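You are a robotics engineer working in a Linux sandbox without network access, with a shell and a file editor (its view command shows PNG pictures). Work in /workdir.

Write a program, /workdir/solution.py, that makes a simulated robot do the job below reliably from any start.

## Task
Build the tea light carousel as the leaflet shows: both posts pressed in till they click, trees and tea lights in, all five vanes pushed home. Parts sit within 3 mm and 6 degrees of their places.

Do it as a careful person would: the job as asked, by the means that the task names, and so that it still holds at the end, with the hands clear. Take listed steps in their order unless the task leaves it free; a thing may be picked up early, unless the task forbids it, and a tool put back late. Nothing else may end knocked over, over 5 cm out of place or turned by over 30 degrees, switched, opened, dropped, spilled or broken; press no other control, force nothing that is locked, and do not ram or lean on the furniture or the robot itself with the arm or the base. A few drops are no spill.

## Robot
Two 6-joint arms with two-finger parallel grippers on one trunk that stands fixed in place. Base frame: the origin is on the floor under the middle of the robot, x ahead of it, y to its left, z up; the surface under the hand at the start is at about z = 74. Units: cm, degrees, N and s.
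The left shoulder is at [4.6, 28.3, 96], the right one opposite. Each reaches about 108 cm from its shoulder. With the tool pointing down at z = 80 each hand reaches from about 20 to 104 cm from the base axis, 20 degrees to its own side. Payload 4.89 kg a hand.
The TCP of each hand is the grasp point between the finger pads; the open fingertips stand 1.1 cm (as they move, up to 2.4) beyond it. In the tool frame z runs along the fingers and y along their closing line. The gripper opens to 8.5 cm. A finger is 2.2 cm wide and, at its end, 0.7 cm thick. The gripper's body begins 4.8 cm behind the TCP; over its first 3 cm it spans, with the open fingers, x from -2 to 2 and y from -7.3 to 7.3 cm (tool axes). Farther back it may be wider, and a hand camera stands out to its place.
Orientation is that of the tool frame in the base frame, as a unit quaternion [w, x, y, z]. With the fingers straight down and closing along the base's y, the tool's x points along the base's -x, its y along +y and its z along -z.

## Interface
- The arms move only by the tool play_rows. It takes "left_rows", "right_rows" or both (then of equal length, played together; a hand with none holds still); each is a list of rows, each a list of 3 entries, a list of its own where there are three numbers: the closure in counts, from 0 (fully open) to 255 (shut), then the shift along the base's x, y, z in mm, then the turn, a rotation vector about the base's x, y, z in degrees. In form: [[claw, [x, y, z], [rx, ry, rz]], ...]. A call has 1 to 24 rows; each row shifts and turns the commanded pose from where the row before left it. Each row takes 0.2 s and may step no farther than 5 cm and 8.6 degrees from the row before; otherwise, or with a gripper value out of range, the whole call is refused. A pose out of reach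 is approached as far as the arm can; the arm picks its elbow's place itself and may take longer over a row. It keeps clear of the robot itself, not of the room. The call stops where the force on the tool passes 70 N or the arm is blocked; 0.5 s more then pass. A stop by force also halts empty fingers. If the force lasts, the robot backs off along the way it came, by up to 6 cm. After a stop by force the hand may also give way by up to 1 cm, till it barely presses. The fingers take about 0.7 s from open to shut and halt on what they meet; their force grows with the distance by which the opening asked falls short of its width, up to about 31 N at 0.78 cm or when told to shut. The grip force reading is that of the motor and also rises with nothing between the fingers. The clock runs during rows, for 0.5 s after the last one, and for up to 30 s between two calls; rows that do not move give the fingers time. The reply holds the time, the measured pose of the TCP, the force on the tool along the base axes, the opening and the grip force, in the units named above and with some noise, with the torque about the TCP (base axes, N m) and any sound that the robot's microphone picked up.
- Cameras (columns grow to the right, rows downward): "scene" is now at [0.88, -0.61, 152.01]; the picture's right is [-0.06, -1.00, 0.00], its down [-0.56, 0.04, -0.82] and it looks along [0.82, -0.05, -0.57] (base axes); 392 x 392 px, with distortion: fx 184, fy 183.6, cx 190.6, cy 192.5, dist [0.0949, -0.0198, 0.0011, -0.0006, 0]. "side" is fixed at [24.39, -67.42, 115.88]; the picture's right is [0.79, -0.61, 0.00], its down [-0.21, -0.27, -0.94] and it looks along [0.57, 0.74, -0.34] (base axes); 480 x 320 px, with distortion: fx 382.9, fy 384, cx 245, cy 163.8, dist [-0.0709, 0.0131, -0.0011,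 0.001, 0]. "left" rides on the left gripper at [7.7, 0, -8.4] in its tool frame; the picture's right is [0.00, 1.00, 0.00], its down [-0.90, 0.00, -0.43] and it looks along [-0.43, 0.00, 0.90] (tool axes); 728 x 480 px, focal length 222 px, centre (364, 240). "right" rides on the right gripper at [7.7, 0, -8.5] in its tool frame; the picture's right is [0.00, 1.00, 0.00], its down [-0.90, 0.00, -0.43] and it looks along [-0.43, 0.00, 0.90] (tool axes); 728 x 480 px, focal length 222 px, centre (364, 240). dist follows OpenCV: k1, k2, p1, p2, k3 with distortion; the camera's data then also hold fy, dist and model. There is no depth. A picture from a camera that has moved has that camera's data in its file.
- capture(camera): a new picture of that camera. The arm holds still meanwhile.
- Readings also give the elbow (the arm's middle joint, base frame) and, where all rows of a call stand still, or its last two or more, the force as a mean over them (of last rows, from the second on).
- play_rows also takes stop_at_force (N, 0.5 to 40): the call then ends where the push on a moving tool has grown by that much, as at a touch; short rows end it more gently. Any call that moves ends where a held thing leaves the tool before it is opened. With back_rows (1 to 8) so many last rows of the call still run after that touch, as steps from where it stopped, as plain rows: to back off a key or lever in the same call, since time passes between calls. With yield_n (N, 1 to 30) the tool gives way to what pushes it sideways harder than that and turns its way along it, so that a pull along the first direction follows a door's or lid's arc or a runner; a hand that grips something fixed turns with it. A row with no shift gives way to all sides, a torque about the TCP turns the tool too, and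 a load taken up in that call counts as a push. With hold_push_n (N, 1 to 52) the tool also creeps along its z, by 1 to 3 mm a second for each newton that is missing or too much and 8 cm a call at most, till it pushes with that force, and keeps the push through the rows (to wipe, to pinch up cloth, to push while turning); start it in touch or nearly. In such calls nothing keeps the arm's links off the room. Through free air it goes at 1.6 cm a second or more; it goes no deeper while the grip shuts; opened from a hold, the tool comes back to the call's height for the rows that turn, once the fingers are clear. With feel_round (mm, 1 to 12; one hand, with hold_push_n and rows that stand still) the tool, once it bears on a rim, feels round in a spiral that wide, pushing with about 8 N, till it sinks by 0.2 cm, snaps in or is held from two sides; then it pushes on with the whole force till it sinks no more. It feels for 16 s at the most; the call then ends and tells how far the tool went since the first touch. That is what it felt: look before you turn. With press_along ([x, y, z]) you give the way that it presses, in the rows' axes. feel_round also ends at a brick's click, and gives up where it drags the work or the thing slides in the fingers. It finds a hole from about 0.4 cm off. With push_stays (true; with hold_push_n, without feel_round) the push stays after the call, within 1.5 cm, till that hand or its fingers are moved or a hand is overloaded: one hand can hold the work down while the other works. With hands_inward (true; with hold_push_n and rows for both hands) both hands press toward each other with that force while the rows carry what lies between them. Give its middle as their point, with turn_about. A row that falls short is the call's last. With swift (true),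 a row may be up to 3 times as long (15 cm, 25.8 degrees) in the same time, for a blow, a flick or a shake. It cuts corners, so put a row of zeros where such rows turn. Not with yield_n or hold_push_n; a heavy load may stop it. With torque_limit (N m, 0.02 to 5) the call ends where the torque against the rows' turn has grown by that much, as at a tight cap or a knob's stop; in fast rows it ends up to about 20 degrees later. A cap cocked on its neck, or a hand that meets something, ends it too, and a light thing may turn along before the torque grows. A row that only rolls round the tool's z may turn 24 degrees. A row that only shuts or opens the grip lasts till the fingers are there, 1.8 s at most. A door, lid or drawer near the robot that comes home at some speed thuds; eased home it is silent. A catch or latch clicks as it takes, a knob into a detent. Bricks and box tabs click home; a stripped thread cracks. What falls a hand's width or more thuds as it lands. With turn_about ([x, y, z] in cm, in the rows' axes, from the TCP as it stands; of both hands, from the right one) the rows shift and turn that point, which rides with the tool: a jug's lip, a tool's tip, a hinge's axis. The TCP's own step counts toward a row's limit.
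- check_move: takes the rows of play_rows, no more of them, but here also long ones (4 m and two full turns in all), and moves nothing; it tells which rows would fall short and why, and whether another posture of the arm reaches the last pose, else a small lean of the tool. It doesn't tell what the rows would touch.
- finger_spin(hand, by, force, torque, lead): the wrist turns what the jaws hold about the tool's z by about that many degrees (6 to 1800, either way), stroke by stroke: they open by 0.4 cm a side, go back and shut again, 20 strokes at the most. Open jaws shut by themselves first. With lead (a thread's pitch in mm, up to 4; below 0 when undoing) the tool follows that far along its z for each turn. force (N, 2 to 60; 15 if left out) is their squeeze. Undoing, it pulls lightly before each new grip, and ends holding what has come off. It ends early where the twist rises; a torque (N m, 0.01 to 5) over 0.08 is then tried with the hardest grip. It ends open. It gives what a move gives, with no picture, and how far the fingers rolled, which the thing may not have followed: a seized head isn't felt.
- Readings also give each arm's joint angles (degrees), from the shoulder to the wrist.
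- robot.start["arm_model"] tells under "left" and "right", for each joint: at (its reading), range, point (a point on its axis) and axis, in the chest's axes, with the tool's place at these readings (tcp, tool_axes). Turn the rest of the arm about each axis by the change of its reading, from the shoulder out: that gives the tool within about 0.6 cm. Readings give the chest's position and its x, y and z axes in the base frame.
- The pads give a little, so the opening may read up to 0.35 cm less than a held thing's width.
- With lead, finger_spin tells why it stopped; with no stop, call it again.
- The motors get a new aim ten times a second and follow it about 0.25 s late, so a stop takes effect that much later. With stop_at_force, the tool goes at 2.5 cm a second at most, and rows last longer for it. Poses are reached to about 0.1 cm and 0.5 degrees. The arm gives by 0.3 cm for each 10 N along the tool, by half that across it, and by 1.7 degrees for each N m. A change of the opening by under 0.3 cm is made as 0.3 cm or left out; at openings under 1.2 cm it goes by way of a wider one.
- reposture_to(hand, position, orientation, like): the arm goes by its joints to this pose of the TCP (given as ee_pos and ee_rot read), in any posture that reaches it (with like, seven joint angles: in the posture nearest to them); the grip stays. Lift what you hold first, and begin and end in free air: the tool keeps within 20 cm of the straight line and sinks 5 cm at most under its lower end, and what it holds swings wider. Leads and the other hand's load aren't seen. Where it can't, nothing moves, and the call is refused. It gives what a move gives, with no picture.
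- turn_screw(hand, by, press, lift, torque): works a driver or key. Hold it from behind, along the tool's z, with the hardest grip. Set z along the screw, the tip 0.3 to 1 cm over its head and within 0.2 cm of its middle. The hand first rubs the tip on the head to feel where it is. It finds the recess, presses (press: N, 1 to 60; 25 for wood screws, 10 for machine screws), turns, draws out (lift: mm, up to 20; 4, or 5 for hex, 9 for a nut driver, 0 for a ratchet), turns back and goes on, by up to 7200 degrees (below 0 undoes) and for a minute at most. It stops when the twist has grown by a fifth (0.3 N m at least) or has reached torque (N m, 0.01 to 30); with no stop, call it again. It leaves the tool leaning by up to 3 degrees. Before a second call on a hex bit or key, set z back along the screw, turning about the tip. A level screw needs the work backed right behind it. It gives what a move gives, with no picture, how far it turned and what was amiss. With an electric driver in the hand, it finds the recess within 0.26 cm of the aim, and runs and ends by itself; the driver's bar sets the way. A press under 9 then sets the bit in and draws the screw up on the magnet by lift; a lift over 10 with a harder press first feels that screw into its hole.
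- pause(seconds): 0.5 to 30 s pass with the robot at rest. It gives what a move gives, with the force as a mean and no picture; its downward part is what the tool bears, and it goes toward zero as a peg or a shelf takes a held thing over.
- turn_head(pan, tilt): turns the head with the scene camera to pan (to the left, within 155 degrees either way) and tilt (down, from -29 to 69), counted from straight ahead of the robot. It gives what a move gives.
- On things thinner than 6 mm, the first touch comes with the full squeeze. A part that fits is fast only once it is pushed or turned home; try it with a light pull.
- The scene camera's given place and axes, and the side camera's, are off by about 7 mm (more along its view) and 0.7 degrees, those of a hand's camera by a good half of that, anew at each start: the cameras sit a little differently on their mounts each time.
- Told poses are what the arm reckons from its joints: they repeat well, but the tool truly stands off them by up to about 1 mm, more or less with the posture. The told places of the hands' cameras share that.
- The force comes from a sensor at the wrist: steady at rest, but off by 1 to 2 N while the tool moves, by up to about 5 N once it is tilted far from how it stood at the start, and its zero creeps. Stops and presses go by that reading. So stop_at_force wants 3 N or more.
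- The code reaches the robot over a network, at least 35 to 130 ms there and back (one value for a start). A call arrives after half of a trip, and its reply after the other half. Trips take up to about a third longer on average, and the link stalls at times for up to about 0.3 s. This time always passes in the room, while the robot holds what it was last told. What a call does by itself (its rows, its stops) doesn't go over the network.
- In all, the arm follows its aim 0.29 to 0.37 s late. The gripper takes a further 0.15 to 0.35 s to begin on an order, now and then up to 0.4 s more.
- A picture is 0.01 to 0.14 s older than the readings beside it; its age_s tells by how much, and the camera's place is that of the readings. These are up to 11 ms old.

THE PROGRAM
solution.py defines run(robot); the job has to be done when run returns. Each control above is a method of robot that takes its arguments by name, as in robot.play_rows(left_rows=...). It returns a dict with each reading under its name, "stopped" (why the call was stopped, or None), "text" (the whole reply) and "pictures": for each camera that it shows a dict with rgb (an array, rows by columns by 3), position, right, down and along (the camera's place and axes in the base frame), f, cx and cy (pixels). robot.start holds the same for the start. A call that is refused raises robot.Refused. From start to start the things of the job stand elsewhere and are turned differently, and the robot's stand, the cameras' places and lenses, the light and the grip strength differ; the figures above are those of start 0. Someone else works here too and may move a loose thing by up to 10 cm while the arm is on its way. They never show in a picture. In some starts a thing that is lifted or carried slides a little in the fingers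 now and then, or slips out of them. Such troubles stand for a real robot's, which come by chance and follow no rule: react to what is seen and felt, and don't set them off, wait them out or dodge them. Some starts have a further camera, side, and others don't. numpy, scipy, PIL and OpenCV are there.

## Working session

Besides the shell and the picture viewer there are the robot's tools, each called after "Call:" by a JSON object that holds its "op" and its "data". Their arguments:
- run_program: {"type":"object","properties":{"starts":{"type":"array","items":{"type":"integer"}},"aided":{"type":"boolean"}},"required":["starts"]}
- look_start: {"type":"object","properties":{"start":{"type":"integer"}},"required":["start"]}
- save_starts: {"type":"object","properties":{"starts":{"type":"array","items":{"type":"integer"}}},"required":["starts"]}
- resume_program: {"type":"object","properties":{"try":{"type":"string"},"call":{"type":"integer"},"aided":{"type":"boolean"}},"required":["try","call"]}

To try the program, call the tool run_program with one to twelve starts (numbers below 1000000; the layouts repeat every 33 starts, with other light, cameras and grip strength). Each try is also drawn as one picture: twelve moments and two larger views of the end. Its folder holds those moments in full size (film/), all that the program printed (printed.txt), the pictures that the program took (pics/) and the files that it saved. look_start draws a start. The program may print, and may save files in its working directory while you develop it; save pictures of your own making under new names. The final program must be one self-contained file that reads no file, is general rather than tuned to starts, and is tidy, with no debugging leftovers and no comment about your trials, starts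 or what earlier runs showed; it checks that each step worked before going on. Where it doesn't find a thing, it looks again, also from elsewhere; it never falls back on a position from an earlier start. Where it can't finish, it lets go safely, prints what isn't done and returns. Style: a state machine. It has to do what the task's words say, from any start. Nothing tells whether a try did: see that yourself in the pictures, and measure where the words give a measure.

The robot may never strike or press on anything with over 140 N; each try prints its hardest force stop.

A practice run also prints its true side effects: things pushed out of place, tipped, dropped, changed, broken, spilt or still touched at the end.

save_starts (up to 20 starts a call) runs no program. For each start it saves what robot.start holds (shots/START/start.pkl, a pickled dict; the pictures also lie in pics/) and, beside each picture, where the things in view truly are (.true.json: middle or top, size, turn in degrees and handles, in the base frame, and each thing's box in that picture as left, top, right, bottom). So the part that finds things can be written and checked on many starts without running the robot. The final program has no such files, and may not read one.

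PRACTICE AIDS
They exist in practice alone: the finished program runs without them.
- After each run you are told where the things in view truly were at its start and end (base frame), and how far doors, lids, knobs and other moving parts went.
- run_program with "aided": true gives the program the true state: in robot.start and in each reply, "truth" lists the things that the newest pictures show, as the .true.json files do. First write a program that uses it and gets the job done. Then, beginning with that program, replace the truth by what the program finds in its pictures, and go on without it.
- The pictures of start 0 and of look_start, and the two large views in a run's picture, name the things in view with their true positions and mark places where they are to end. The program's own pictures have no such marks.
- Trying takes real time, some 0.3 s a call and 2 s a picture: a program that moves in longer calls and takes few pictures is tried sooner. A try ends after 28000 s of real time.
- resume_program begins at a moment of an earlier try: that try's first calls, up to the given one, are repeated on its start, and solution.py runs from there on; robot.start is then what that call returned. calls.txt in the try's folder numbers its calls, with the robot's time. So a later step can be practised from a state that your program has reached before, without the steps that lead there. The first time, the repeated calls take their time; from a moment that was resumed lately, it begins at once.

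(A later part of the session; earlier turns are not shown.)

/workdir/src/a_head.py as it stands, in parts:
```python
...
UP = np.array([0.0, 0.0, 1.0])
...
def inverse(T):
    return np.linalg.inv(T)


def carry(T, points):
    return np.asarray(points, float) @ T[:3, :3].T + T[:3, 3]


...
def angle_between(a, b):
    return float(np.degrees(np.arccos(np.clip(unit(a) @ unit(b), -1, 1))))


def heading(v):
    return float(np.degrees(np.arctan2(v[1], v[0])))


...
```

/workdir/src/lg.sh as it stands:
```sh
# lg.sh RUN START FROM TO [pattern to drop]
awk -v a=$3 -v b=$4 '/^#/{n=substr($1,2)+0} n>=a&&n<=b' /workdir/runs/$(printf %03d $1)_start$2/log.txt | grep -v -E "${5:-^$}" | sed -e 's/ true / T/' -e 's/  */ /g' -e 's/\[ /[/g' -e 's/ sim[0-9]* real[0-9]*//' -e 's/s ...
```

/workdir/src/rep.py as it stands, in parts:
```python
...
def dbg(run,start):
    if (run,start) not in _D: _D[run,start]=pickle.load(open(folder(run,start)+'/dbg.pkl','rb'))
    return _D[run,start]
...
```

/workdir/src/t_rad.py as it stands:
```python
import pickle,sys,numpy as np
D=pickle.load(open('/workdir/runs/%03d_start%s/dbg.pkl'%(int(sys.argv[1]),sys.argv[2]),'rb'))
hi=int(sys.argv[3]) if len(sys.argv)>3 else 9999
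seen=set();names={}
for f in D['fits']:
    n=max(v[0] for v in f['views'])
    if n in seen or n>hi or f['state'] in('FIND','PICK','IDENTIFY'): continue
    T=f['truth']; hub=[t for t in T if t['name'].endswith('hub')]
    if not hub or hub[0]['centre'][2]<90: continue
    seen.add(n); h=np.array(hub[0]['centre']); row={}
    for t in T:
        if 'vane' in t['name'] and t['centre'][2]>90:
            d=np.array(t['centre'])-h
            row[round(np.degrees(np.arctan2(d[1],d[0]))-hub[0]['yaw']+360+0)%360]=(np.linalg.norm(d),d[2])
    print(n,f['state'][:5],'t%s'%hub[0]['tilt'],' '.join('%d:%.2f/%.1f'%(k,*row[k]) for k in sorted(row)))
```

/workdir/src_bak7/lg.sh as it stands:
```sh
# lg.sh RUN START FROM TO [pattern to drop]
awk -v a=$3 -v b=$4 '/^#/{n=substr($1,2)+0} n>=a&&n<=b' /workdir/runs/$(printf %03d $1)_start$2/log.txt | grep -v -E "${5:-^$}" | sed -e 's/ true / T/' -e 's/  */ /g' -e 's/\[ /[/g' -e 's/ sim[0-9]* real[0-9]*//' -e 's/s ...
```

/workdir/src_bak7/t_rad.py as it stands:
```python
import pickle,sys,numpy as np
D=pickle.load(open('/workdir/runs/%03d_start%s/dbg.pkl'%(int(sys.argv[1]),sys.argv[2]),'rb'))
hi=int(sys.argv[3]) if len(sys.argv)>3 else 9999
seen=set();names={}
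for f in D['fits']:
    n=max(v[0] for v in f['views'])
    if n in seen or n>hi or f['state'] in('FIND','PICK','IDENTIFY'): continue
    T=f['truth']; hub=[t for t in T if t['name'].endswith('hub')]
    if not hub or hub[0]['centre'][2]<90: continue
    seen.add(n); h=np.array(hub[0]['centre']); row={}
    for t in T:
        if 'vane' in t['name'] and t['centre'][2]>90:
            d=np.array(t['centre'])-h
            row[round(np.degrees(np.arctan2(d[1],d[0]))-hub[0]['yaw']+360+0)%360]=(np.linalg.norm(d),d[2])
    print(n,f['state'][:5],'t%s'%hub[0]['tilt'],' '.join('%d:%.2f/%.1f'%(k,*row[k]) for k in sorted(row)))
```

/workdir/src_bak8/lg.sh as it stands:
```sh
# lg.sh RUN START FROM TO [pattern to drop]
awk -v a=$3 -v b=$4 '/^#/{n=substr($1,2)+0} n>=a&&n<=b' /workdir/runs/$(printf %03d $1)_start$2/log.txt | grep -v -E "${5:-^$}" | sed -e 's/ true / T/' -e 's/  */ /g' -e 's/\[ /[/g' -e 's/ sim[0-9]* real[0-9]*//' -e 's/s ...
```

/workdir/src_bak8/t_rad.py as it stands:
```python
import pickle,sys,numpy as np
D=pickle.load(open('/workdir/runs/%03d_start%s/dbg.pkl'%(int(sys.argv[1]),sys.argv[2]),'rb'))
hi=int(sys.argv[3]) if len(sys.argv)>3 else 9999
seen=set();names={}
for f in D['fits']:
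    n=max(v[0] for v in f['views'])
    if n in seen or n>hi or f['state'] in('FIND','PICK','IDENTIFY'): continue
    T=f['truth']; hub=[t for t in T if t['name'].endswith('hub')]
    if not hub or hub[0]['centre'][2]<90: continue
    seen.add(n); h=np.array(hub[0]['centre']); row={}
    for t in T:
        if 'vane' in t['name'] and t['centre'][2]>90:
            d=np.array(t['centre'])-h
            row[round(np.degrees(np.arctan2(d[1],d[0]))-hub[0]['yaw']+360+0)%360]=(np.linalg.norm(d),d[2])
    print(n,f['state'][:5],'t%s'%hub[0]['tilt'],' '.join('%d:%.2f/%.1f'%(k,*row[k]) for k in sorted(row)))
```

Call:
{"op": "run_program", "data": {"starts": [19,25,26,27,28,29], "aided": true}}

```text
start 19: the program ran to its end; ended at 1677 s after 942 calls; force stops 0; side effects: none; picture: runs/051_start19/film.png
truly, at the start (base frame, cm): carousel turntable middle [74.4, 24.0, 76.8], turned -90.0 degrees; wooden tree middle [76.5, 39.5, 77.5], turned -144.0 degrees; beeswax tea light middle [62.2, -2.5, 75.3], turned 150.0 degrees; wooden tree middle [78.3, 31.6, 77.5], turned -154.0 degrees; beeswax tea light middle [65.6, -22.8, 75.7], turned -90.0 degrees; carousel bridge middle [67.9, 5.0, 75.4], turned -90.0 degrees; carousel spindle middle [90.4, 31.0, 82.4], turned -90.0 degrees; carousel hub middle [74.3, -12.2, 75.9], turned 151.0 degrees; carousel vane middle [89.7, -12.5, 75.7], turned 0.0 degrees; carousel vane middle [89.7, -19.5, 75.7], turned 0.0 degrees; carousel vane middle [89.7, -26.5, 75.7], turned 0.0 degrees; carousel vane middle [78.7, -19.5, 75.7], turned 0.0 degrees; carousel vane middle [78.7, -26.5, 75.7], turned 0.0 degrees; carousel post middle [90.4, 38.0, 81.7], turned -90.0 degrees; carousel post middle [90.4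, 24.0, 81.7], turned -90.0 degrees
truly, at the end (base frame, cm): carousel turntable middle [83.8, 5.3, 78.6], turned -85.0 degrees; wooden tree middle [83.5, 8.2, 80.5], turned -171.0 degrees; beeswax tea light middle [76.9, 5.4, 77.7], turned 151.0 degrees; wooden tree middle [84.1, 2.5, 80.5], turned 160.0 degrees; beeswax tea light middle [90.7, 5.5, 77.7], turned -64.0 degrees; carousel bridge middle [83.7, 5.4, 88.4], turned -90.0 degrees; carousel spindle middle [83.7, 5.4, 86.2], turned -127.0 degrees; carousel hub middle [83.5, 5.6, 93.4], turned -55.0 degrees; carousel vane middle [89.6, -12.4, 75.7], turned 0.0 degrees; carousel vane middle [67.0, -5.1, 75.0], turned -1.0 degrees; carousel vane middle [79.4, 1.1, 92.3], turned -136.0 degrees; carousel vane middle [83.6, 11.0, 93.0], turned 88.0 degrees; carousel vane middle [78.0, 7.9, 92.3], turned 155.0 degrees; carousel post middle [83.8, -1.8, 82.4], turned -113.0 degrees; carousel post middle [83.7, 12.6, 82.4], turned -101.0 degrees; carousel base middle [83.8, 5.4, 76.4], turned -90.0 degrees
miss vane; miss vane; miss vane; miss vane; CHECK: the vane is not in its place
miss vane; miss vane; miss vane; miss vane; miss vane; miss vane; miss vane; INSERT: the vane does not go in
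PICK: stopped in row 2 (right hand): the held thing left the tool; the commanded pose is now the measured one
AIM: the hub is not where it was
AIM: the hub is not where it was
AIM: the hub is not where it was
too long
calls 942 sim 1677 real 4058

start 25: the program ran to its end; ended at 1423 s after 681 calls; force stops 0; side effects: none; picture: runs/051_start25/film.png
truly, at the start (base frame, cm): carousel turntable middle [82.5, 16.8, 76.5], turned 169.0 degrees; wooden tree middle [76.5, 42.5, 74.9], turned 172.0 degrees; beeswax tea light middle [69.6, -20.6, 75.7], turned -179.0 degrees; wooden tree middle [77.9, 27.1, 77.5], turned 139.0 degrees; beeswax tea light middle [65.1, -36.3, 75.7], turned -15.0 degrees; carousel bridge middle [66.7, 3.1, 75.4], turned -72.0 degrees; carousel spindle middle [90.4, 26.0, 82.4], turned -90.0 degrees; carousel hub middle [77.6, -17.9, 75.9], turned 75.0 degrees; carousel vane middle [89.7, -17.5, 75.7], turned 0.0 degrees; carousel vane middle [89.7, -24.5, 75.7], turned 0.0 degrees; carousel vane middle [89.7, -31.5, 75.7], turned 0.0 degrees; carousel vane middle [78.7, -24.5, 75.7], turned 0.0 degrees; carousel vane middle [78.7, -31.5, 75.7], turned 0.0 degrees; carousel post middle [90.4, 33.0, 81.7], turned -90.0 degrees; carousel post middle [90.4, 19.0, 81.7], turned -90.0 degrees; yellow rainbow t-shirt middle [99.4, -54.9, 77.3], its own corners (two of the hem, then the upper outer ends) [[92.8, -55.2, 74.1], [98.4, -55.4, 74.1], [102.2, -64.8, 74.1], [93.6, -47.1, 74.6]], the middle of its top edge [107.7, -55.5, 74.2], 20% lying open
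truly, at the end (base frame, cm): carousel turntable middle [83.9, 0.0, 78.6], turned 100.0 degrees; wooden tree middle [83.4, 2.9, 80.5], turned 57.0 degrees; beeswax tea light middle [90.8, 0.0, 77.7], turned -168.0 degrees; wooden tree middle [84.5, -2.8, 80.5], turned 82.0 degrees; beeswax tea light middle [77.0, 0.1, 77.7], turned 23.0 degrees; carousel bridge middle [83.9, 0.0, 88.4], turned -90.0 degrees; carousel spindle middle [83.8, -0.1, 86.2], turned -120.0 degrees; carousel hub middle [83.7, -0.2, 93.4], turned -162.0 degrees; carousel vane middle [88.8, -1.9, 93.3], turned -19.0 degrees; carousel vane middle [83.5, -5.6, 93.1], turned -92.0 degrees; carousel vane middle [78.5, -1.7, 93.1], turned -164.0 degrees; carousel vane middle [86.9, 4.1, 93.3], turned 52.0 degrees; carousel vane middle [80.6, 4.3, 93.2], turned 124.0 degrees; carousel post middle [83.9, -7.2, 82.4], turned -114.0 degrees; carousel post middle [83.9, 7.2, 82.4], turned -102.0 degrees
miss tree; miss tree; miss post; miss spindle; miss vane; the carousel is built
calls 681 sim 1423 real 3313

start 26: the program ran to its end; ended at 1451 s after 725 calls; force stops 0; side effects: none; picture: runs/051_start26/film.png
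truly, at the start (base frame, cm): carousel turntable middle [83.4, 15.8, 76.5], turned 89.0 degrees; wooden tree middle [76.1, 31.8, 77.5], turned -135.0 degrees; beeswax tea light middle [63.5, -33.4, 75.7], turned 155.0 degrees; wooden tree middle [77.9, 26.3, 77.5], turned -71.0 degrees; beeswax tea light middle [70.7, -36.7, 75.7], turned -16.0 degrees; carousel bridge middle [67.9, 0.0, 75.4], turned -90.0 degrees; carousel spindle middle [90.4, 26.0, 82.4], turned -90.0 degrees; carousel hub middle [79.0, -18.2, 75.9], turned -171.0 degrees; carousel vane middle [89.7, -17.5, 75.7], turned 0.0 degrees; carousel vane middle [89.7, -24.5, 75.7], turned 0.0 degrees; carousel vane middle [89.7, -31.5, 75.7], turned 0.0 degrees; carousel vane middle [78.7, -24.5, 75.7], turned 0.0 degrees; carousel vane middle [78.7, -31.5, 75.7], turned 0.0 degrees; carousel post middle [90.4, 33.0, 81.7], turned -90.0 degrees; carousel post middle [90.4, 19.0, 81.7], turned -90.0 degrees
truly, at the end (base frame, cm): carousel turntable middle [83.9, 0.0, 78.6], turned 84.0 degrees; wooden tree middle [84.3, 2.9, 80.5], turned -156.0 degrees; beeswax tea light middle [76.9, 0.0, 77.7], turned 179.0 degrees; wooden tree middle [83.6, -2.8, 80.5], turned -138.0 degrees; beeswax tea light middle [90.8, -0.1, 77.7], turned 8.0 degrees; carousel bridge middle [83.9, 0.0, 88.4], turned -90.0 degrees; carousel spindle middle [83.8, -0.1, 86.2], turned -120.0 degrees; carousel hub middle [83.7, -0.2, 93.4], turned -17.0 degrees; carousel vane middle [78.5, -1.9, 93.1], turned -163.0 degrees; carousel vane middle [83.7, -5.6, 93.1], turned -91.0 degrees; carousel vane middle [88.8, -1.9, 93.3], turned -19.0 degrees; carousel vane middle [80.5, 4.2, 93.2], turned 125.0 degrees; carousel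 vane middle [86.8, 4.1, 93.4], turned 55.0 degrees; carousel post middle [83.9, -7.2, 82.4], turned -114.0 degrees; carousel post middle [83.9, 7.2, 82.4], turned -102.0 degrees
PICK: the bridge slipped out of the fingers
TRANSPORT: the vane slipped out of the fingers
the carousel is built
calls 725 sim 1451 real 3307

start 27: the program ran to its end; ended at 959 s after 448 calls; force stops 0; side effects: none; picture: runs/051_start27/film.png
truly, at the start (base frame, cm): carousel turntable middle [73.7, 27.9, 76.5], turned -116.0 degrees; wooden tree middle [71.7, 36.6, 77.5], turned 50.0 degrees; beeswax tea light middle [62.7, -3.0, 75.5], turned 11.0 degrees; wooden tree middle [83.8, 20.6, 77.5], turned 163.0 degrees; beeswax tea light middle [69.8, -18.6, 75.7], turned -2.0 degrees; carousel bridge middle [63.7, 22.3, 75.4], turned 87.0 degrees; carousel spindle middle [90.4, 31.0, 82.4], turned -90.0 degrees; carousel hub middle [76.3, -11.2, 75.9], turned -152.0 degrees; carousel vane middle [89.7, -12.5, 75.7], turned 0.0 degrees; carousel vane middle [89.7, -19.5, 75.7], turned 0.0 degrees; carousel vane middle [89.7, -26.5, 75.7], turned 0.0 degrees; carousel vane middle [78.7, -19.5, 75.7], turned 0.0 degrees; carousel vane middle [78.7, -26.5, 75.7], turned 0.0 degrees; carousel post middle [90.4, 38.0, 81.7], turned -90.0 degrees; carousel post middle [90.4, 24.0, 81.7], turned -90.0 degrees
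truly, at the end (base frame, cm): carousel turntable middle [83.9, 5.0, 78.6], turned -84.0 degrees; wooden tree middle [83.6, 7.8, 80.5], turned 26.0 degrees; beeswax tea light middle [77.0, 5.0, 77.7], turned 23.0 degrees; wooden tree middle [84.2, 2.1, 80.5], turned 139.0 degrees; beeswax tea light middle [90.8, 4.9, 77.7], turned 23.0 degrees; carousel bridge middle [63.7, 22.3, 75.4], turned 87.0 degrees; carousel spindle middle [90.4, 31.0, 82.4], turned -90.0 degrees; carousel hub middle [76.3, -11.2, 75.9], turned -152.0 degrees; carousel vane middle [89.7, -12.5, 75.7], turned 0.0 degrees; carousel vane middle [89.7, -19.5, 75.7], turned 0.0 degrees; carousel vane middle [89.7, -26.5, 75.7], turned 0.0 degrees; carousel vane middle [78.7, -19.5, 75.7], turned 0.0 degrees; carousel vane middle [78.7, -26.5, 75.7], turned 0.0 degrees; carousel post middle [83.9, -2.2, 82.4], turned -113.0 degrees; carousel post middle [83.9, 12.2, 82.4], turned -102.0 degrees; carousel project board middle [80.4, 5.0, 75.1], turned -90.0 degrees
FIND: the bridge is not where it was
IDENTIFY: not found: bridge
FIND: the bridge is not where it was
FIND: the bridge is not where it was
CHOOSE: no bridge was found
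FIND: the bridge is not where it was
too long
calls 448 sim 959 real 1976

start 28: the program ran to its end; ended at 1920 s after 1050 calls; force stops 0; side effects: none; picture: runs/051_start28/film.png
truly, at the start (base frame, cm): carousel turntable middle [74.4, 19.0, 76.8], turned -90.0 degrees; wooden tree middle [80.7, 38.2, 76.6], turned 72.0 degrees; beeswax tea light middle [71.7, -17.6, 75.7], turned 175.0 degrees; wooden tree middle [76.2, 27.3, 77.5], turned -28.0 degrees; beeswax tea light middle [75.7, -39.2, 74.8], turned 64.0 degrees; carousel bridge middle [66.8, 3.6, 75.4], turned 90.0 degrees; carousel spindle middle [90.4, 26.0, 82.4], turned -90.0 degrees; carousel hub middle [78.4, -16.5, 75.9], turned -90.0 degrees; carousel vane middle [89.7, -17.5, 75.7], turned 0.0 degrees; carousel vane middle [89.7, -24.5, 75.7], turned 0.0 degrees; carousel vane middle [89.7, -31.5, 75.7], turned 0.0 degrees; carousel vane middle [78.7, -24.5, 75.7], turned 0.0 degrees; carousel vane middle [78.7, -31.5, 75.7], turned 0.0 degrees; carousel post middle [90.4, 33.0, 81.7], turned -90.0 degrees; carousel post middle [90.4, 19.0, 81.7], turned -90.0 degrees; carousel project board middle [80.4, 0.0, 75.1], turned -90.0 degrees
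truly, at the end (base frame, cm): carousel turntable middle [83.8, 0.0, 78.6], turned -87.0 degrees; wooden tree middle [83.7, 2.9, 80.5], turned 53.0 degrees; beeswax tea light middle [76.9, 0.0, 77.7], turned -174.0 degrees; wooden tree middle [83.9, -2.9, 80.5], turned -57.0 degrees; beeswax tea light middle [90.6, 0.1, 77.7], turned 161.0 degrees; carousel bridge middle [83.8, 0.0, 88.4], turned 91.0 degrees; carousel spindle middle [83.8, 0.0, 86.2], turned 139.0 degrees; carousel hub middle [83.7, -0.1, 93.4], turned -35.0 degrees; carousel vane middle [82.0, -5.3, 92.7], turned -109.0 degrees; carousel vane middle [78.1, -0.1, 93.1], turned 179.0 degrees; carousel vane middle [75.5, 7.4, 75.0], turned 64.0 degrees; carousel vane middle [88.3, -3.4, 92.9], turned -37.0 degrees; carousel vane middle [83.5, 7.8, 89.2], turned 88.0 degrees; carousel post middle [83.9, -7.2, 82.4], turned -113.0 degrees; carousel post middle [83.7, 7.2, 82.4], turned -101.0 degrees; carousel base middle [83.8, 0.0, 76.4], turned -89.0 degrees
miss light; miss light; miss light; miss light; miss light; miss light; miss light; miss light; miss light; miss light; miss light; miss light; miss light; miss light; miss light; miss light; miss light; miss light; miss light; miss light; miss light; miss light; INSERT: the light does not go in
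miss light; miss light; miss light; miss light; miss spindle; miss vane; miss vane; miss vane; miss vane; miss vane; miss vane; IDENTIFY: not found: vane
IDENTIFY: not found: hub, vane
FIND: the hub is not where it was
AIM: the spindle is not where it was
CHOOSE: no hub was found
too long
calls 1050 sim 1920 real 4630

start 29: the program ran to its end; ended at 1601 s after 761 calls; force stops 0; side effects: none; picture: runs/051_start29/film.png
truly, at the start (base frame, cm): carousel turntable middle [74.2, 26.8, 76.5], turned 75.0 degrees; wooden tree middle [75.3, 39.1, 74.9], turned 68.0 degrees; beeswax tea light middle [62.3, -17.8, 75.4], turned -146.0 degrees; wooden tree middle [83.6, 17.7, 77.5], turned 111.0 degrees; beeswax tea light middle [71.0, -30.9, 75.7], turned -12.0 degrees; carousel bridge middle [62.8, 6.9, 75.2], turned -83.0 degrees; carousel spindle middle [90.4, 26.0, 82.4], turned -90.0 degrees; carousel hub middle [78.3, -14.5, 75.9], turned 144.0 degrees; carousel vane middle [89.7, -17.5, 75.7], turned 0.0 degrees; carousel vane middle [89.7, -24.5, 75.7], turned 0.0 degrees; carousel vane middle [89.7, -31.5, 75.7], turned 0.0 degrees; carousel vane middle [78.7, -24.5, 75.7], turned 0.0 degrees; carousel vane middle [78.7, -31.5, 75.7], turned 0.0 degrees; carousel post middle [90.4, 33.0, 81.7], turned -90.0 degrees; carousel post middle [90.4, 19.0, 81.7], turned -90.0 degrees
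truly, at the end (base frame, cm): carousel turntable middle [83.9, 0.1, 78.6], turned 90.0 degrees; wooden tree middle [83.9, -2.8, 80.5], turned 16.0 degrees; beeswax tea light middle [77.0, 0.0, 77.7], turned -143.0 degrees; wooden tree middle [83.9, 3.0, 80.5], turned 94.0 degrees; beeswax tea light middle [90.7, 0.0, 77.7], turned 0.0 degrees; carousel bridge middle [83.9, 0.0, 88.4], turned -90.0 degrees; carousel spindle middle [83.8, 0.0, 86.2], turned -131.0 degrees; carousel hub middle [83.8, -0.2, 93.4], turned -89.0 degrees; carousel vane middle [88.9, -1.9, 93.2], turned -19.0 degrees; carousel vane middle [83.7, -5.6, 93.1], turned -91.0 degrees; carousel vane middle [78.6, -1.9, 93.1], turned -163.0 degrees; carousel vane middle [80.6, 4.1, 93.3], turned 125.0 degrees; carousel vane middle [86.9, 4.1, 93.4], turned 54.0 degrees; carousel post middle [83.9, -7.2, 82.4], turned -115.0 degrees; carousel post middle [83.9, 7.3, 82.4], turned -102.0 degrees
PICK: the spindle is no longer there
miss vane; the carousel is built
calls 761 sim 1601 real 3625
```

```bash
cd /workdir/src; python3 t_sw.py 51 19 25 26 28 29 | sed 's/  */ /g; s/\[ /[/g; s/-0\. /0 /g; s/ 0\. / 0 /g'; python3 t_rad.py 051 19 | tail -24
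```

```text
START 19
 #365 v 0.72 e[-0.1 0 0.1] t30.3/30 dy1 | h 0.53 e[0.1 0 -0.1] t0.6/0 dy1 | first z0.03 s-0.00 contact d0.51 | at 11/13 z-0.27 s0.02 d0.56 -> ALIG
 #380 v 0.72 e[0 0 0.1] t30.3/30 dy1 | h 0.51 e[0.1 0 -0.1] t0.6/2 dy-1 | first z0.43 s0.04 contact d0.25 | at 16/18 z-0.27 s0.04 d0.26 -> ALIG
 #400 v 0.71 e[-0.1 -0.1 0.2] t30.8/30 dy2 | h 0.45 e[0.1 0 -0.1] t0.6/2 dy-1 | first z0.42 s-0.09 contact d0.27 | at 18/20 z-0.30 s-0.07 d0.40 -> ALIG
 #422 v 0.72 e[-0.1 0 0.2] t30.2/29 dy2 | h 0.49 e[0.1 0 -0.1] t0.6/2 dy-2 | first z0.46 s0.18 contact d0.25 | at 18/20 z-0.28 s0.18 d0.38 -> ALIG
 #444 v 0.70 e[-0.1 0 0.1] t30.6/30 dy2 | h 0.53 e[0.1 0 -0.1] t0.6/1 dy-2 | first z0.87 s0.05 contact d0.30 | at 12/17 z0.57 s0.02 d1.11 -> TURN
 #560 v 0.71 e[0 0 -0.1] t34.4/33 dy0 | h 0.68 e[0 0.1 0 ] t4.5/4 dy0 | first z0.09 s0.01 contact d1.72 | at 6/16 z0.07 s0.01 d1.85 -> TURN
 #607 v 0.70 e[0. 0 -0.] t35.0/33 dy0 | h 0.55 e[0. 0 -0.] t5.1/5 dy1 | first z0.08 s-0.02 contact d0.45 | at 10/12 z-0.19 s-0.02 d0.46 -> ALIG
 #621 v 0.71 e[0 0 0.] t34.8/33 dy0 | h 0.54 e[0.1 0 0 ] t5.1/5 dy-1 | first z0.52 s0.03 contact d0.16 | at 13/22 z0.12 s0.05 d1.53 -> TURN
 #674 v 0.69 e[0 0.1 0.1] t31.2/30 dy1 | h 0.55 e[0.1 0 0 ] t4.7/6 dy1 | first z0.06 s0.04 contact d0.25 | at 9/11 z-0.20 s0.05 d0.30 -> ALIG
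 #687 v 0.69 e[0 0 -0.] t31.7/31 dy1 | h 0.43 e[0.1 0 0 ] t4.7/6 dy-1 | first z0.45 s0.05 contact d0.26 | at 16/18 z-0.26 s0.04 d0.31 -> ALIG
 #707 v 0.70 e[-0.2 0 0.2] t31.4/31 dy2 | h 0.40 e[0.1 -0.1 0 ] t4.7/5 dy-3 | first z0.55 s-0.08 contact d0.37 | at 18/20 z-0.28 s-0.09 d0.42 -> ALIG
 #729 v 0.70 e[-0.1 0 0.3] t31.4/31 dy3 | h 0.41 e[0.1 0 0 ] t4.7/5 dy-2 | first z0.52 s0.10 contact d0.37 | at 18/20 z-0.29 s0.15 d0.45 -> ALIG
 #751 v 0.69 e[-0.2 0 0.2] t31.6/32 dy2 | h 0.45 e[0.1 0 0 ] t4.7/5 dy-3 | first z0.88 s-0.06 contact d0.37 | at 16/29 z0.42 s0.03 d0.75 -> ALIG
 #782 v 0.73 e[-0.2 0 0.1] t31.3/31 dy1 | h 0.50 e[0.1 0 0 ] t4.7/6 dy-7 | first z0.67 s-0.29 contact d0.20 | at 20/22 z-0.13 s-0.32 d0.38 -> ALIG
 #806 v 0.72 e[-0.2 0 0.1] t31.4/31 dy2 | h 0.46 e[0.2 0 0 ] t4.7/6 dy-2 | first z0.58 s0.28 contact d0.24 | at 19/21 z-0.27 s0.27 d0.30 -> RECO
START 25
 #415 v 0.75 e[0 0 -0.] t30.5/28 dy1 | h 0.61 e[0. 0 -0.] t0.6/0 dy0 | first z0.01 s0.01 contact d1.76 | at 6/15 z0.00 s-0.01 d1.76 -> TURN
 #460 v 0.71 e[0 0 -0.] t34.3/33 dy0 | h 0.67 e[0.1 0 0 ] t4.5/4 dy0 | first z0.01 s-0.02 contact d0.58 | at 11/13 z-0.22 s0.01 d0.58 -> ALIG
 #475 v 0.72 e[0. 0 0.] t34.7/33 dy1 | h 0.66 e[0.1 -0.1 0 ] t4.6/4 dy-1 | first z0.40 s-0.03 contact d0.43 | at 11/22 z0.20 s0.00 d1.80 -> TURN
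 #526 v 0.73 e[0.1 0 -0.1] t34.4/34 dy0 | h 0.67 e[0.1 -0.1 -0.1] t4.8/5 dy0 | first z0.11 s-0.03 contact d1.78 | at 6/15 z0.08 s-0.03 d1.78 -> TURN
 #571 v 0.74 e[0. 0 -0.1] t32.1/32 dy0 | h 0.65 e[0. 0 -0.] t5.2/5 dy0 | first z0.05 s-0.03 contact d1.55 | at 7/14 z0.08 s-0.05 d1.55 -> TURN
 #616 v 0.77 e[0.1 -0.1 -0.1] t29.8/29 dy1 | h 0.60 e[0. 0 -0.] t5.3/6 dy0 | first z0.03 s-0.07 contact d1.50 | at 7/14 z0.04 s0.01 d1.50 -> TURN
START 26
 #420 v 0.81 e[-0.1 0.1 -0.2] t30.2/29 dy0 | h 0.55 e[-0.1 0 -0.1] t0.1/0 dy0 | first z0.07 s-0.07 contact d1.71 | at 6/15 z0.10 s-0.11 d1.71 -> TURN
 #467 v 0.74 e[0 0 -0.1] t34.6/36 dy0 | h 0.67 e[-0.1 0 -0.1] t4.5/4 dy1 | first z-0.03 s0.00 contact d1.76 | at 7/15 z-0.02 s-0.06 d1.76 -> TURN
 #566 v 0.74 e[0 0 -0.2] t33.7/33 dy0 | h 0.69 e[0 0 -0.1] t4.3/5 dy1 | first z0.02 s0.01 contact d1.84 | at 6/16 z0.01 s-0.03 d1.84 -> TURN
 #614 v 0.76 e[0 0 -0.2] t31.6/31 dy0 | h 0.66 e[-0.1 0 -0.1] t4.7/5 dy1 | first z-0.03 s-0.07 contact d1.60 | at 7/14 z0.07 s-0.08 d1.60 -> TURN
 #661 v 0.78 e[0 0 -0.1] t29.3/30 dy0 | h 0.62 e[-0.1 -0.1 -0.1] t2.5/3 dy0 | first z0.01 s0.01 contact d1.59 | at 6/14 z-0.05 s-0.00 d1.59 -> TURN
START 28
 #556 v 0.76 e[0 0.1 -0.1] t30.7/29 dy1 | h 0.57 e[0 0.1 -0.1] t0.8/0 dy0 | first z0.02 s-0.02 contact d0.27 | at 9/11 z-0.15 s0.04 d0.28 -> ALIG
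 #569 v 0.77 e[-0.1 0.1 -0.1] t30.6/29 dy0 | h 0.59 e[0. 0 -0.1] t0.8/1 dy-1 | first z0.50 s-0.01 contact d0.05 | at 11/18 z0.25 s0.02 d1.33 -> TURN
 #617 v 0.69 e[-0.1 0.1 0 ] t33.9/33 dy1 | h 0.61 e[0. 0 -0.1] t4.1/4 dy1 | first z0.10 s-0.07 contact d0.38 | at 10/12 z-0.14 s-0.03 d0.43 -> ALIG
 #631 v 0.67 e[-0.2 0.2 -0.1] t34.3/33 dy0 | h 0.61 e[-0.1 0.1 -0.1] t4.1/4 dy0 | first z0.45 s-0.04 contact d0.29 | at 7/18 z0.34 s-0.04 d1.62 -> TURN
 #679 v 0.69 e[-0.1 0.1 -0.1] t33.3/31 dy0 | h 0.74 e[-0.1 0.1 -0.1] t4.3/5 dy1 | first z0.05 s-0.05 contact d0.20 | at 9/11 z-0.20 s0.02 d0.23 -> ALIG
 #692 v 0.69 e[-0.1 0.1 0 ] t33.7/31 dy0 | h 0.71 e[0. 0.1 -0.1] t4.3/5 dy-1 | first z0.43 s-0.02 contact d1.31 | at 7/13 z0.43 s-0.06 d1.31 -> TURN
 #737 v 0.69 e[-0.1 0.1 -0.1] t31.9/32 dy0 | h 0.71 e[0 0.1 -0.1] t5.0/5 dy0 | first z0.08 s-0.05 contact d1.55 | at 6/14 z0.04 s-0.05 d1.55 -> TURN
 #782 v 0.74 e[-0.1 0.1 -0.1] t29.1/29 dy0 | h 0.62 e[0. 0.1 -0.1] t3.8/4 dy0 | first z0.09 s-0.05 contact d0.13 | at 8/10 z-0.21 s-0.02 d0.14 -> ALIG
 #794 v 0.72 e[0 0.1 -0.1] t29.5/29 dy0 | h 0.60 e[0.1 0.1 -0.1] t3.8/6 dy-3 | first z0.44 s0.03 contact d0.07 | at 19/22 z-0.12 s0.01 d0.60 -> ALIG
 #820 v 0.73 e[0 0.1 -0.1] t29.5/29 dy0 | h 0.53 e[0.1 0.2 -0.1] t3.8/5 dy1 | first z0.57 s-0.15 contact d0.11 | at 16/18 z-0.25 s-0.21 d0.19 -> ALIG
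 #840 v 0.74 e[0 0.1 -0.1] t29.3/29 dy-1 | h 0.49 e[0. 0.2 -0.1] t3.8/3 dy2 | first z0.55 s0.12 contact d0.25 | at 17/23 z-0.14 s0.12 d1.22 -> TURN
START 29
 #431 v 0.74 e[-0.1 0 -0.1] t29.9/31 dy0 | h 0.64 e[-0.1 0 -0.1] t0.3/0 dy0 | first z0.00 s0.04 contact d1.79 | at 6/15 z0.06 s-0.03 d1.79 -> TURN
 #477 v 0.76 e[-0.1 0 0 ] t33.8/35 dy1 | h 0.73 e[0 0 -0.] t3.9/4 dy1 | first z0.07 s-0.06 contact d1.82 | at 7/16 z0.08 s-0.02 d1.82 -> TURN
 #525 v 0.78 e[-0.1 0 0 ] t33.9/34 dy1 | h 0.76 e[-0.1 0 0 ] t4.7/5 dy0 | first z0.07 s-0.08 contact d1.74 | at 6/15 z0.07 s-0.09 d1.74 -> TURN
 #573 v 0.74 e[-0.1 0 0 ] t31.5/31 dy0 | h 0.73 e[-0.1 -0.1 -0.1] t4.3/5 dy1 | first z0.04 s-0.09 contact d0.55 | at 11/13 z-0.25 s-0.07 d0.56 -> ALIG
 #588 v 0.76 e[0 0 -0.1] t31.5/31 dy0 | h 0.73 e[0 0 -0.1] t4.3/6 dy0 | first z0.46 s0.01 contact d0.22 | at 18/24 z-0.19 s-0.04 d1.05 -> TURN
 #647 v 0.78 e[-0.1 0 0 ] t29.0/28 dy0 | h 0.70 e[0 0 -0.1] t5.3/6 dy0 | first z0.07 s0.02 contact d1.58 | at 7/14 z0.10 s-0.02 d1.58 -> TURN
477 CHECK t4 143:5.74/-0.7
481 INSPE t4 143:5.74/-0.7
485 INSPE t4 143:5.74/-0.7
542 GAUGE t4 143:5.29/-0.5
547 AIM t4 143:5.29/-0.5
560 ALIGN t4 143:5.30/-0.6 216:7.59/-0.1
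590 CHECK t5 142:5.35/-0.5 215:5.35/-0.5
594 AIM t5 142:5.35/-0.5 215:5.35/-0.5
607 ALIGN t5 143:5.35/-0.5 216:5.35/-0.5 289:7.66/0.1
621 ALIGN t5 142:5.33/-0.6 215:5.29/-0.5 288:7.93/0.0
657 CHECK t5 143:5.46/-0.6 216:5.42/-0.6 288:5.39/-0.1
661 AIM t5 143:5.46/-0.6 216:5.42/-0.6 288:5.39/-0.1
674 ALIGN t6 1:7.81/0.5 143:5.46/-0.6 216:5.43/-0.7 288:5.39/-0.1
687 ALIGN t6 0:7.87/0.6 143:5.42/-0.3 215:5.39/-0.7 288:5.36/-0.4
707 ALIGN t5 142:5.30/-0.1 215:5.44/-0.6 288:5.46/-0.5 359:7.83/0.4
729 ALIGN t5 0:7.83/0.3 143:5.40/-0.1 215:5.58/-0.7 289:5.60/-0.5
751 ALIGN t5 143:5.40/-0.1 214:5.67/-0.7 288:5.61/-0.6 359:7.83/0.3
782 ALIGN t6 142:5.31/-0.2 214:5.66/-0.8 287:5.75/-0.6 356:7.75/0.4
806 ALIGN t6 143:5.41/-0.3 215:5.61/-0.9 287:5.72/-0.5 359:7.95/0.5
830 ALIGN t5 143:5.41/-0.3 211:6.04/-1.0 283:6.18/-1.0
842 AIM t6 143:5.42/-0.4 212:6.02/-1.1 283:6.18/-1.0
881 AIM t6 144:5.42/-0.4 212:6.06/-1.1 283:6.19/-1.1
911 AIM t6 144:5.42/-0.4 212:6.06/-1.1 283:6.19/-1.1
942 AIM t6 144:5.42/-0.4 212:6.06/-1.1 283:6.19/-1.1
```

```bash
cd /workdir/src; cat > t_v5.py <<'E'
exec(open('/workdir/src/rep.py').read())
run,start=int(sys.argv[1]),int(sys.argv[2]); D=dbg(run,start); seen=set()
C=np.array([(x,y,z) for x in (0,8.2) for y in (-1.8,1.8) for z in (-.15,.15)])
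for i,f in enumerate(D['fits']):
    if f['state'] in('PICK','ALIGN') and f['members'][0][0]=='vane' and not np.allclose(f['members'][0][1],np.eye(4)):
        B=f['pose']@f['members'][0][1]; m=carry(B,(4.1,0,0)); n=f['views'][0][0]
        t=min((t for t in f['truth'] if 'vane' in t['name']),key=lambda t:np.linalg.norm(m-t['centre']))
        z=carry(B,C)[:,2]; ih=inverse(f['views'][0][2])@B
        print(i,n,f['state'],'s%.2f'%f['support'],'est z%.2f ext%.2f y%.1f t%.1f'%(m[2],np.ptp(z),heading(B[:3,0]),angle_between(B[:3,2],UP)),'| true z%.1f ext%.1f y%.0f t%d'%(t['centre'][2],np.ptp(t['foot_top_z']),t['yaw'],t['tilt']),'| tip in tool',ih[:3,3],'w',f['views'][0][4])
E
python3 t_v5.py 51 19 | awk '!s[$2]++' | head -24; python3 t_v5.py 51 28 | awk '!s[$2]++'
```

```text
133 362 PICK s0.76 est z78.33 ext0.49 y-0.3 t1.5 | true z78.3 ext0.3 y0 t0 | tip in tool [ 5.93691165 -0.02389855  1.11898534] w 3.6
134 365 ALIGN s0.72 est z93.20 ext2.11 y-59.6 t30.3 | true z93.1 ext2.5 y-61 t30 | tip in tool [ 5.91517222 -0.00491641  1.13619951] w 3.6
136 380 ALIGN s0.72 est z93.28 ext2.12 y-59.6 t30.3 | true z93.2 ext2.5 y-61 t30 | tip in tool [5.91301371 0.00017194 1.13565484] w 3.6
138 400 ALIGN s0.71 est z93.31 ext2.17 y-59.3 t30.8 | true z93.1 ext2.5 y-61 t30 | tip in tool [5.91816144 0.01162534 1.13058254] w 3.6
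140 422 ALIGN s0.72 est z93.26 ext2.10 y-59.4 t30.2 | true z93.1 ext2.5 y-61 t29 | tip in tool [5.9119673  0.0025798  1.13487781] w 3.6
142 444 ALIGN s0.70 est z93.18 ext2.09 y-59.4 t30.6 | true z93.1 ext2.5 y-61 t30 | tip in tool [5.91424727 0.01227113 1.13197066] w 3.6
185 557 PICK s0.73 est z78.22 ext0.44 y-0.2 t1.0 | true z78.2 ext0.3 y0 t0 | tip in tool [5.83000373 0.01055162 1.20582352] w 3.6
186 560 ALIGN s0.71 est z93.24 ext2.46 y-50.1 t34.4 | true z93.3 ext2.3 y-50 t33 | tip in tool [5.8222202  0.00387636 1.22022042] w 3.6
199 604 PICK s0.65 est z78.32 ext0.49 y-0.3 t2.0 | true z78.3 ext0.3 y0 t0 | tip in tool [5.82659631 0.00651229 1.22537037] w 3.6
200 607 ALIGN s0.70 est z93.48 ext2.43 y-57.2 t35.0 | true z93.5 ext2.4 y-57 t33 | tip in tool [ 5.80853151 -0.00037511  1.23771764] w 3.6
202 621 ALIGN s0.71 est z93.44 ext2.49 y-57.2 t34.8 | true z93.4 ext2.5 y-57 t33 | tip in tool [ 5.81410651 -0.00179241  1.23968503] w 3.6
215 671 PICK s0.77 est z78.29 ext0.48 y-0.3 t1.4 | true z78.2 ext0.3 y0 t0 | tip in tool [ 5.87931151 -0.02902848  1.14800669] w 3.6
216 674 ALIGN s0.69 est z93.96 ext2.73 y-57.4 t31.2 | true z93.9 ext2.8 y-58 t30 | tip in tool [ 5.86663631 -0.02864693  1.1629536 ] w 3.6
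218 687 ALIGN s0.69 est z93.97 ext2.78 y-57.4 t31.7 | true z94.0 ext2.9 y-58 t31 | tip in tool [ 5.86252743 -0.02698744  1.16458033] w 3.6
220 707 ALIGN s0.70 est z94.00 ext2.77 y-57.9 t31.4 | true z93.8 ext3.3 y-60 t31 | tip in tool [5.93436537 0.00575343 1.19051814] w 3.6
222 729 ALIGN s0.70 est z93.96 ext2.77 y-57.5 t31.4 | true z93.7 ext3.3 y-60 t31 | tip in tool [5.93398151 0.00424989 1.19102507] w 3.6
224 751 ALIGN s0.69 est z93.94 ext2.73 y-57.5 t31.6 | true z93.7 ext3.3 y-60 t32 | tip in tool [5.93247121 0.003021   1.19049116] w 3.6
226 782 ALIGN s0.73 est z93.94 ext2.74 y-57.5 t31.3 | true z93.8 ext3.1 y-59 t31 | tip in tool [5.9084419  0.01595915 1.1881414 ] w 3.6
228 806 ALIGN s0.72 est z94.01 ext2.74 y-57.4 t31.4 | true z93.9 ext3.1 y-59 t31 | tip in tool [5.90855651 0.00800726 1.18811655] w 3.6
230 830 ALIGN s0.74 est z76.60 ext0.34 y-0.3 t0.3 | true z76.4 ext0.9 y0 t4 | tip in tool [5.92047786 0.00912754 1.16280035] w 3.6
197 553 PICK s0.73 est z78.26 ext0.47 y-0.8 t1.5 | true z78.3 ext0.3 y-1 t0 | tip in tool [5.79302735 0.0987743  1.12722108] w 3.64
198 556 ALIGN s0.76 est z93.21 ext2.15 y-83.2 t30.7 | true z93.3 ext2.0 y-84 t29 | tip in tool [5.75589936 0.0796152  1.15992849] w 3.64
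200 569 ALIGN s0.77 est z93.12 ext2.12 y-83.6 t30.6 | true z93.2 ext2.0 y-84 t29 | tip in tool [5.7523403  0.06550654 1.16045586] w 3.6
213 614 PICK s0.73 est z78.38 ext0.43 y-0.2 t1.8 | true z78.4 ext0.4 y0 t1 | tip in tool [ 5.80514338 -0.00861408  1.04827373] w 3.6
214 617 ALIGN s0.69 est z93.09 ext2.45 y-57.5 t33.9 | true z93.1 ext2.2 y-58 t33 | tip in tool [ 5.79468431 -0.00523078  1.06521914] w 3.6
216 631 ALIGN s0.67 est z93.03 ext2.43 y-58.0 t34.3 | true z93.1 ext2.3 y-58 t33 | tip in tool [5.80316953 0.00615254 1.06553957] w 3.6
229 676 PICK s0.61 est z78.22 ext0.52 y-0.6 t2.0 | true z78.2 ext0.3 y0 t1 | tip in tool [5.69052569 0.02879254 1.16476226] w 3.6
230 679 ALIGN s0.69 est z93.53 ext2.55 y-57.0 t33.3 | true z93.6 ext2.6 y-57 t31 | tip in tool [5.66141635 0.02240286 1.16945553] w 3.6
232 692 ALIGN s0.69 est z93.56 ext2.61 y-57.0 t33.7 | true z93.6 ext2.6 y-57 t31 | tip in tool [5.66709434 0.02501852 1.17050943] w 3.6
245 734 PICK s0.67 est z78.23 ext0.44 y-0.3 t1.4 | true z78.3 ext0.4 y0 t1 | tip in tool [ 5.67596691 -0.00424019  1.17929982] w 3.6
246 737 ALIGN s0.69 est z93.83 ext2.79 y-57.8 t31.9 | true z93.9 ext2.8 y-58 t32 | tip in tool [ 5.67287205 -0.00602822  1.19039837] w 3.6
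259 779 PICK s0.71 est z78.16 ext0.40 y-0.2 t0.8 | true z78.2 ext0.3 y0 t0 | tip in tool [5.80608165 0.00202143 1.08741468] w 3.6
260 782 ALIGN s0.74 est z93.72 ext2.52 y-57.9 t29.1 | true z93.8 ext2.6 y-58 t29 | tip in tool [ 5.80239916 -0.00151645  1.1019705 ] w 3.6
262 794 ALIGN s0.72 est z93.69 ext2.58 y-57.9 t29.5 | true z93.8 ext2.6 y-58 t29 | tip in tool [5.80453138 0.00221372 1.10280234] w 3.6
264 820 ALIGN s0.73 est z93.71 ext2.51 y-57.8 t29.5 | true z93.8 ext2.4 y-58 t29 | tip in tool [5.79443221 0.0143786  1.10034838] w 3.6
266 840 ALIGN s0.74 est z93.73 ext2.54 y-57.7 t29.3 | true z93.8 ext2.5 y-57 t29 | tip in tool [5.79103879 0.01613391 1.10052026] w 3.6
```

```bash
cd /workdir/src; python3 t_rad.py 051 28 | tail -9; bash lg.sh 51 28 840 900 '^$' 170 | cut -c1-150 | head -64
```

```text
820 ALIGN t5 1:5.56/0.3 141:5.75/-0.9 215:5.40/-0.5 292:7.42/0.4
840 ALIGN t3 141:5.84/-0.6 215:5.39/-0.4 291:7.39/0.4 358:5.49/0.1
877 CHECK t3 142:5.93/-0.3 215:5.62/-0.5 289:5.35/-0.3 359:5.64/-0.1
881 INSPE t3 142:5.93/-0.3 215:5.62/-0.5 289:5.35/-0.3 359:5.64/-0.1
885 INSPE t3 142:5.93/-0.3 215:5.62/-0.5 289:5.35/-0.3 359:5.64/-0.1
889 INSPE t3 142:5.93/-0.3 215:5.62/-0.5 289:5.35/-0.3 359:5.64/-0.1
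893 INSPE t3 142:5.93/-0.3 215:5.62/-0.5 289:5.35/-0.3 359:5.64/-0.1
922 INSPE t4 142:5.92/-0.1 214:5.55/-0.5 289:5.39/-0.5 359:5.65/-0.2
1024 AIM t5 215:5.61/-0.3 287:5.52/-0.7 359:5.68/-0.5
#840 INSERT  #841 r 6 [87.51, -7.25, 95.86] [-0.02, -0.75, -0.94] w 3.6 
 #842 r 3 [87.42, -7.14, 95.87] [0.07, -0.84, -0.95] w 3.6 
 #843 r 3 [87.32, -7.06, 95.88] [0.35, -0.84, -1.19] w 3.6 
 #844 r 3 [87.23, -6.94, 95.87] [0.74, -0.88, -0.88] w 3.6 
 #845 r 3 [87.21, -6.83, 95.83] [1.66, -2.47, 0.08] w 3.6 
 #846 r 3 [87.21, -6.82, 95.82] [1.88, -2.53, 0.25] w 3.6 
 #847 r 3 [87.15, -6.87, 95.73] [1.95, -2.52, 0.16] w 3.6 
 #848 r 3 [87.2, -6.83, 95.68] [1.83, -3.2, 0.48] w 3.6 
 #849 r 3 [87.15, -6.86, 95.66] [2.09, -2.73, 0.48] w 3.6 
 #850 r 3 [87.2, -6.83, 95.63] [1.78, -3.0, 0.46] w 3.6 
 #851 r 3 [87.19, -6.81, 95.51] [1.51, -2.67, 0.44] w 3.6 
 #852 r 3 [87.19, -6.86, 95.43] [1.22, -2.2, 0.46] w 3.6 
 #853 r 3 [87.15, -6.84, 95.36] [2.11, -3.11, 0.97] w 3.6 
 #854 r 3 [87.14, -6.84, 95.36] [2.02, -3.1, 0.84] w 3.6 
 #855 r 3 [87.12, -6.8, 95.22] [-0.04, -0.25, -0.65] w 3.6 
 #856 r 3 [87.07, -6.71, 95.24] [-0.11, -0.34, -0.58] w 3.6 
 #857 r 3 [87.05, -6.6, 95.23] [0.11, -0.68, -0.58] w 3.6 
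 #858 r 3 [86.97, -6.52, 95.15] [0.2, -0.78, -0.54] w 3.6 
 #859 r 3 [86.87, -6.42, 95.15] [0.39, -1.15, -0.46] w 3.6 
 #860 r 3 [86.91, -6.32, 95.18] [0.46, -1.11, -0.46] w 3.6 
 #861 r 3 [86.78, -6.19, 95.19] [0.36, -0.91, -0.66] w 3.6 
 #862 r 3 [86.7, -6.1, 95.19] [0.36, -1.03, -0.51] w 3.6 
 #863 r 3 [86.71, -6.04, 95.16] [0.33, -2.13, 0.8] w 3.6 
#863 TURN_HUB  #864 r 19 [90.13, -2.8, 94.83] [-0.44, -0.68, -0.59] w 3.6 
 #865 r 3 [90.03, -2.78, 94.84] [-0.38, -0.99, -0.75] w 3.6 
 #866 r 3 [89.94, -2.77, 94.83] [-0.1, -0.91, -0.68] w 3.6 
 #867 r 3 [89.84, -2.67, 94.84] [0.38, -1.33, -0.69] w 3.6 
 #868 r 3 [89.76, -2.67, 94.86] [1.32, -1.33, -0.55] w 3.6 
 #869 r 4 [90.06, -2.81, 94.82] [-0.4, -0.5, -0.7] w 3.6 
#869 RELEASE #872 CHECK  f268 best base+3 v[874, 877] s0.57 [83.73 0.2 76.38] t0.2 y-0 d[-0.13 -0.04 0.03] r0.2 T[83.8 0. 76.4] t0 y-89.0
 f269 best hub+5 v[874, 877] s0.45 [83.76 0.13 93.32] t2.9 y125 d[0.01 -0.02 -0.07] r2.9 T[83.8 0. 93.4] t3 y54.0
 f270 fit vane v[874, 877] s0.76 [88.9 -1.52 93.02] t31.9 y-17 d[0.1 0.14 0.02] r3.4 T[88.9 -1.6 93.1] t32 y-17.0
 f271 settle vane v[874, 877] s0.77 [88.9 -1.56 93.07] t31.2 y-16 d[0.1 0.1 0.08] r4.9 T[88.9 -1.6 93.1] t32 y-17.0
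#877 CHOOSE  plan right vane [88.8 -1.67 93. ] -> [84.96 -0.28 93.29] cost 0.8 pitch 6
#877 INSPECT  f272 best base+3 v[879, 881] s0.77 [83.73 0.09 76.29] t0.2 y1 d[-0. -0.11 -0.09] r0.7 
 f273 best turntable+2 v[879, 881] s0.75 [83.79 0.04 78.52] t0.3 y92 d[0.08 0.01 -0. ] r2.8 T[83.8 0. 78.6] t0 y-87.0
 f274 fit tree v[879, 881] s0.81 [83.9 -2.86 80.53] t0.4 y92 d[-0. -0.01 0.02] r0.1 T[83.9 -2.9 80.5] t0 y-57.0
 f275 fit tree v[879, 881] s0.81 [83.66 2.96 80.5 ] t0.5 y92 d[0.01 0.01 0. ] r0.2 T[83.7 2.9 80.5] t0 y53.0
 f276 fit light v[879, 881] s0.67 [76.92 0.06 77.9 ] t0.2 y1 d[0.09 0.04 0. ] r0.0 T[76.9 0. 77.7] t0 y-174.0
 f277 fit light v[879, 881] s0.66 [90.65 -0.05 77.88] t0.2 y1 d[0.02 -0.2 -0. ] r0.0 T[90.6 0.1 77.7] t0 y161.0
 f278 best base+3 v[883, 885] s0.44 [83.6 0.16 76.24] t0.2 y1 d[-0.13 0.07 -0.05] r0.7 T[83.8 0. 76.4] t0 y-89.0
 f279 best hub+5 v[883, 885] s0.45 [83.77 0.18 93.25] t2.0 y125 d[0.02 0.15 0.02] r1.4 T[83.8 0. 93.4] t3 y54.0
 f280 best base+3 v[887, 889] s0.70 [83.69 0.13 76.24] t0.2 y1 d[-0.05 0.04 -0.05] r0.0 T[83.8 0. 76.4] t0 y-89.0
 f281 fit hub v[887, 889] s0.39 [83.72 0.08 93.3 ] t2.2 y1 d[0.04 -0.1 0.1 ] r2.3 T[83.8 0. 93.4] t3 y54.0
 f282 settle hub v[887, 889] s0.38 [83.71 0.07 93.32] t2.2 y147 d[0.01 0. 0.14] r21.2 T[83.8 0. 93.4] t3 y54.0
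 f283 best base+3 v[891, 893] s0.73 [83.71 0.1 76.23] t0.1 y0 d[0.02 -0.03 -0. ] r0.2 T[83.8 0. 76.4] t0 y-89.0
 f284 fit hub v[891, 893] s0.39 [83.72 0.04 93.3 ] t2.4 y1 d[0.01 -0.12 0.11] r2.5 T[83.8 0. 93.4] t3 y54.0
 f285 settle hub v[891, 893] s0.43 [83.67 0.05 93.38] t1.3 y-164 d[-0.05 0. 0.21] r70.2 T[83.8 0. 93.4] t3 y54.0
#893 SURVEY 
```

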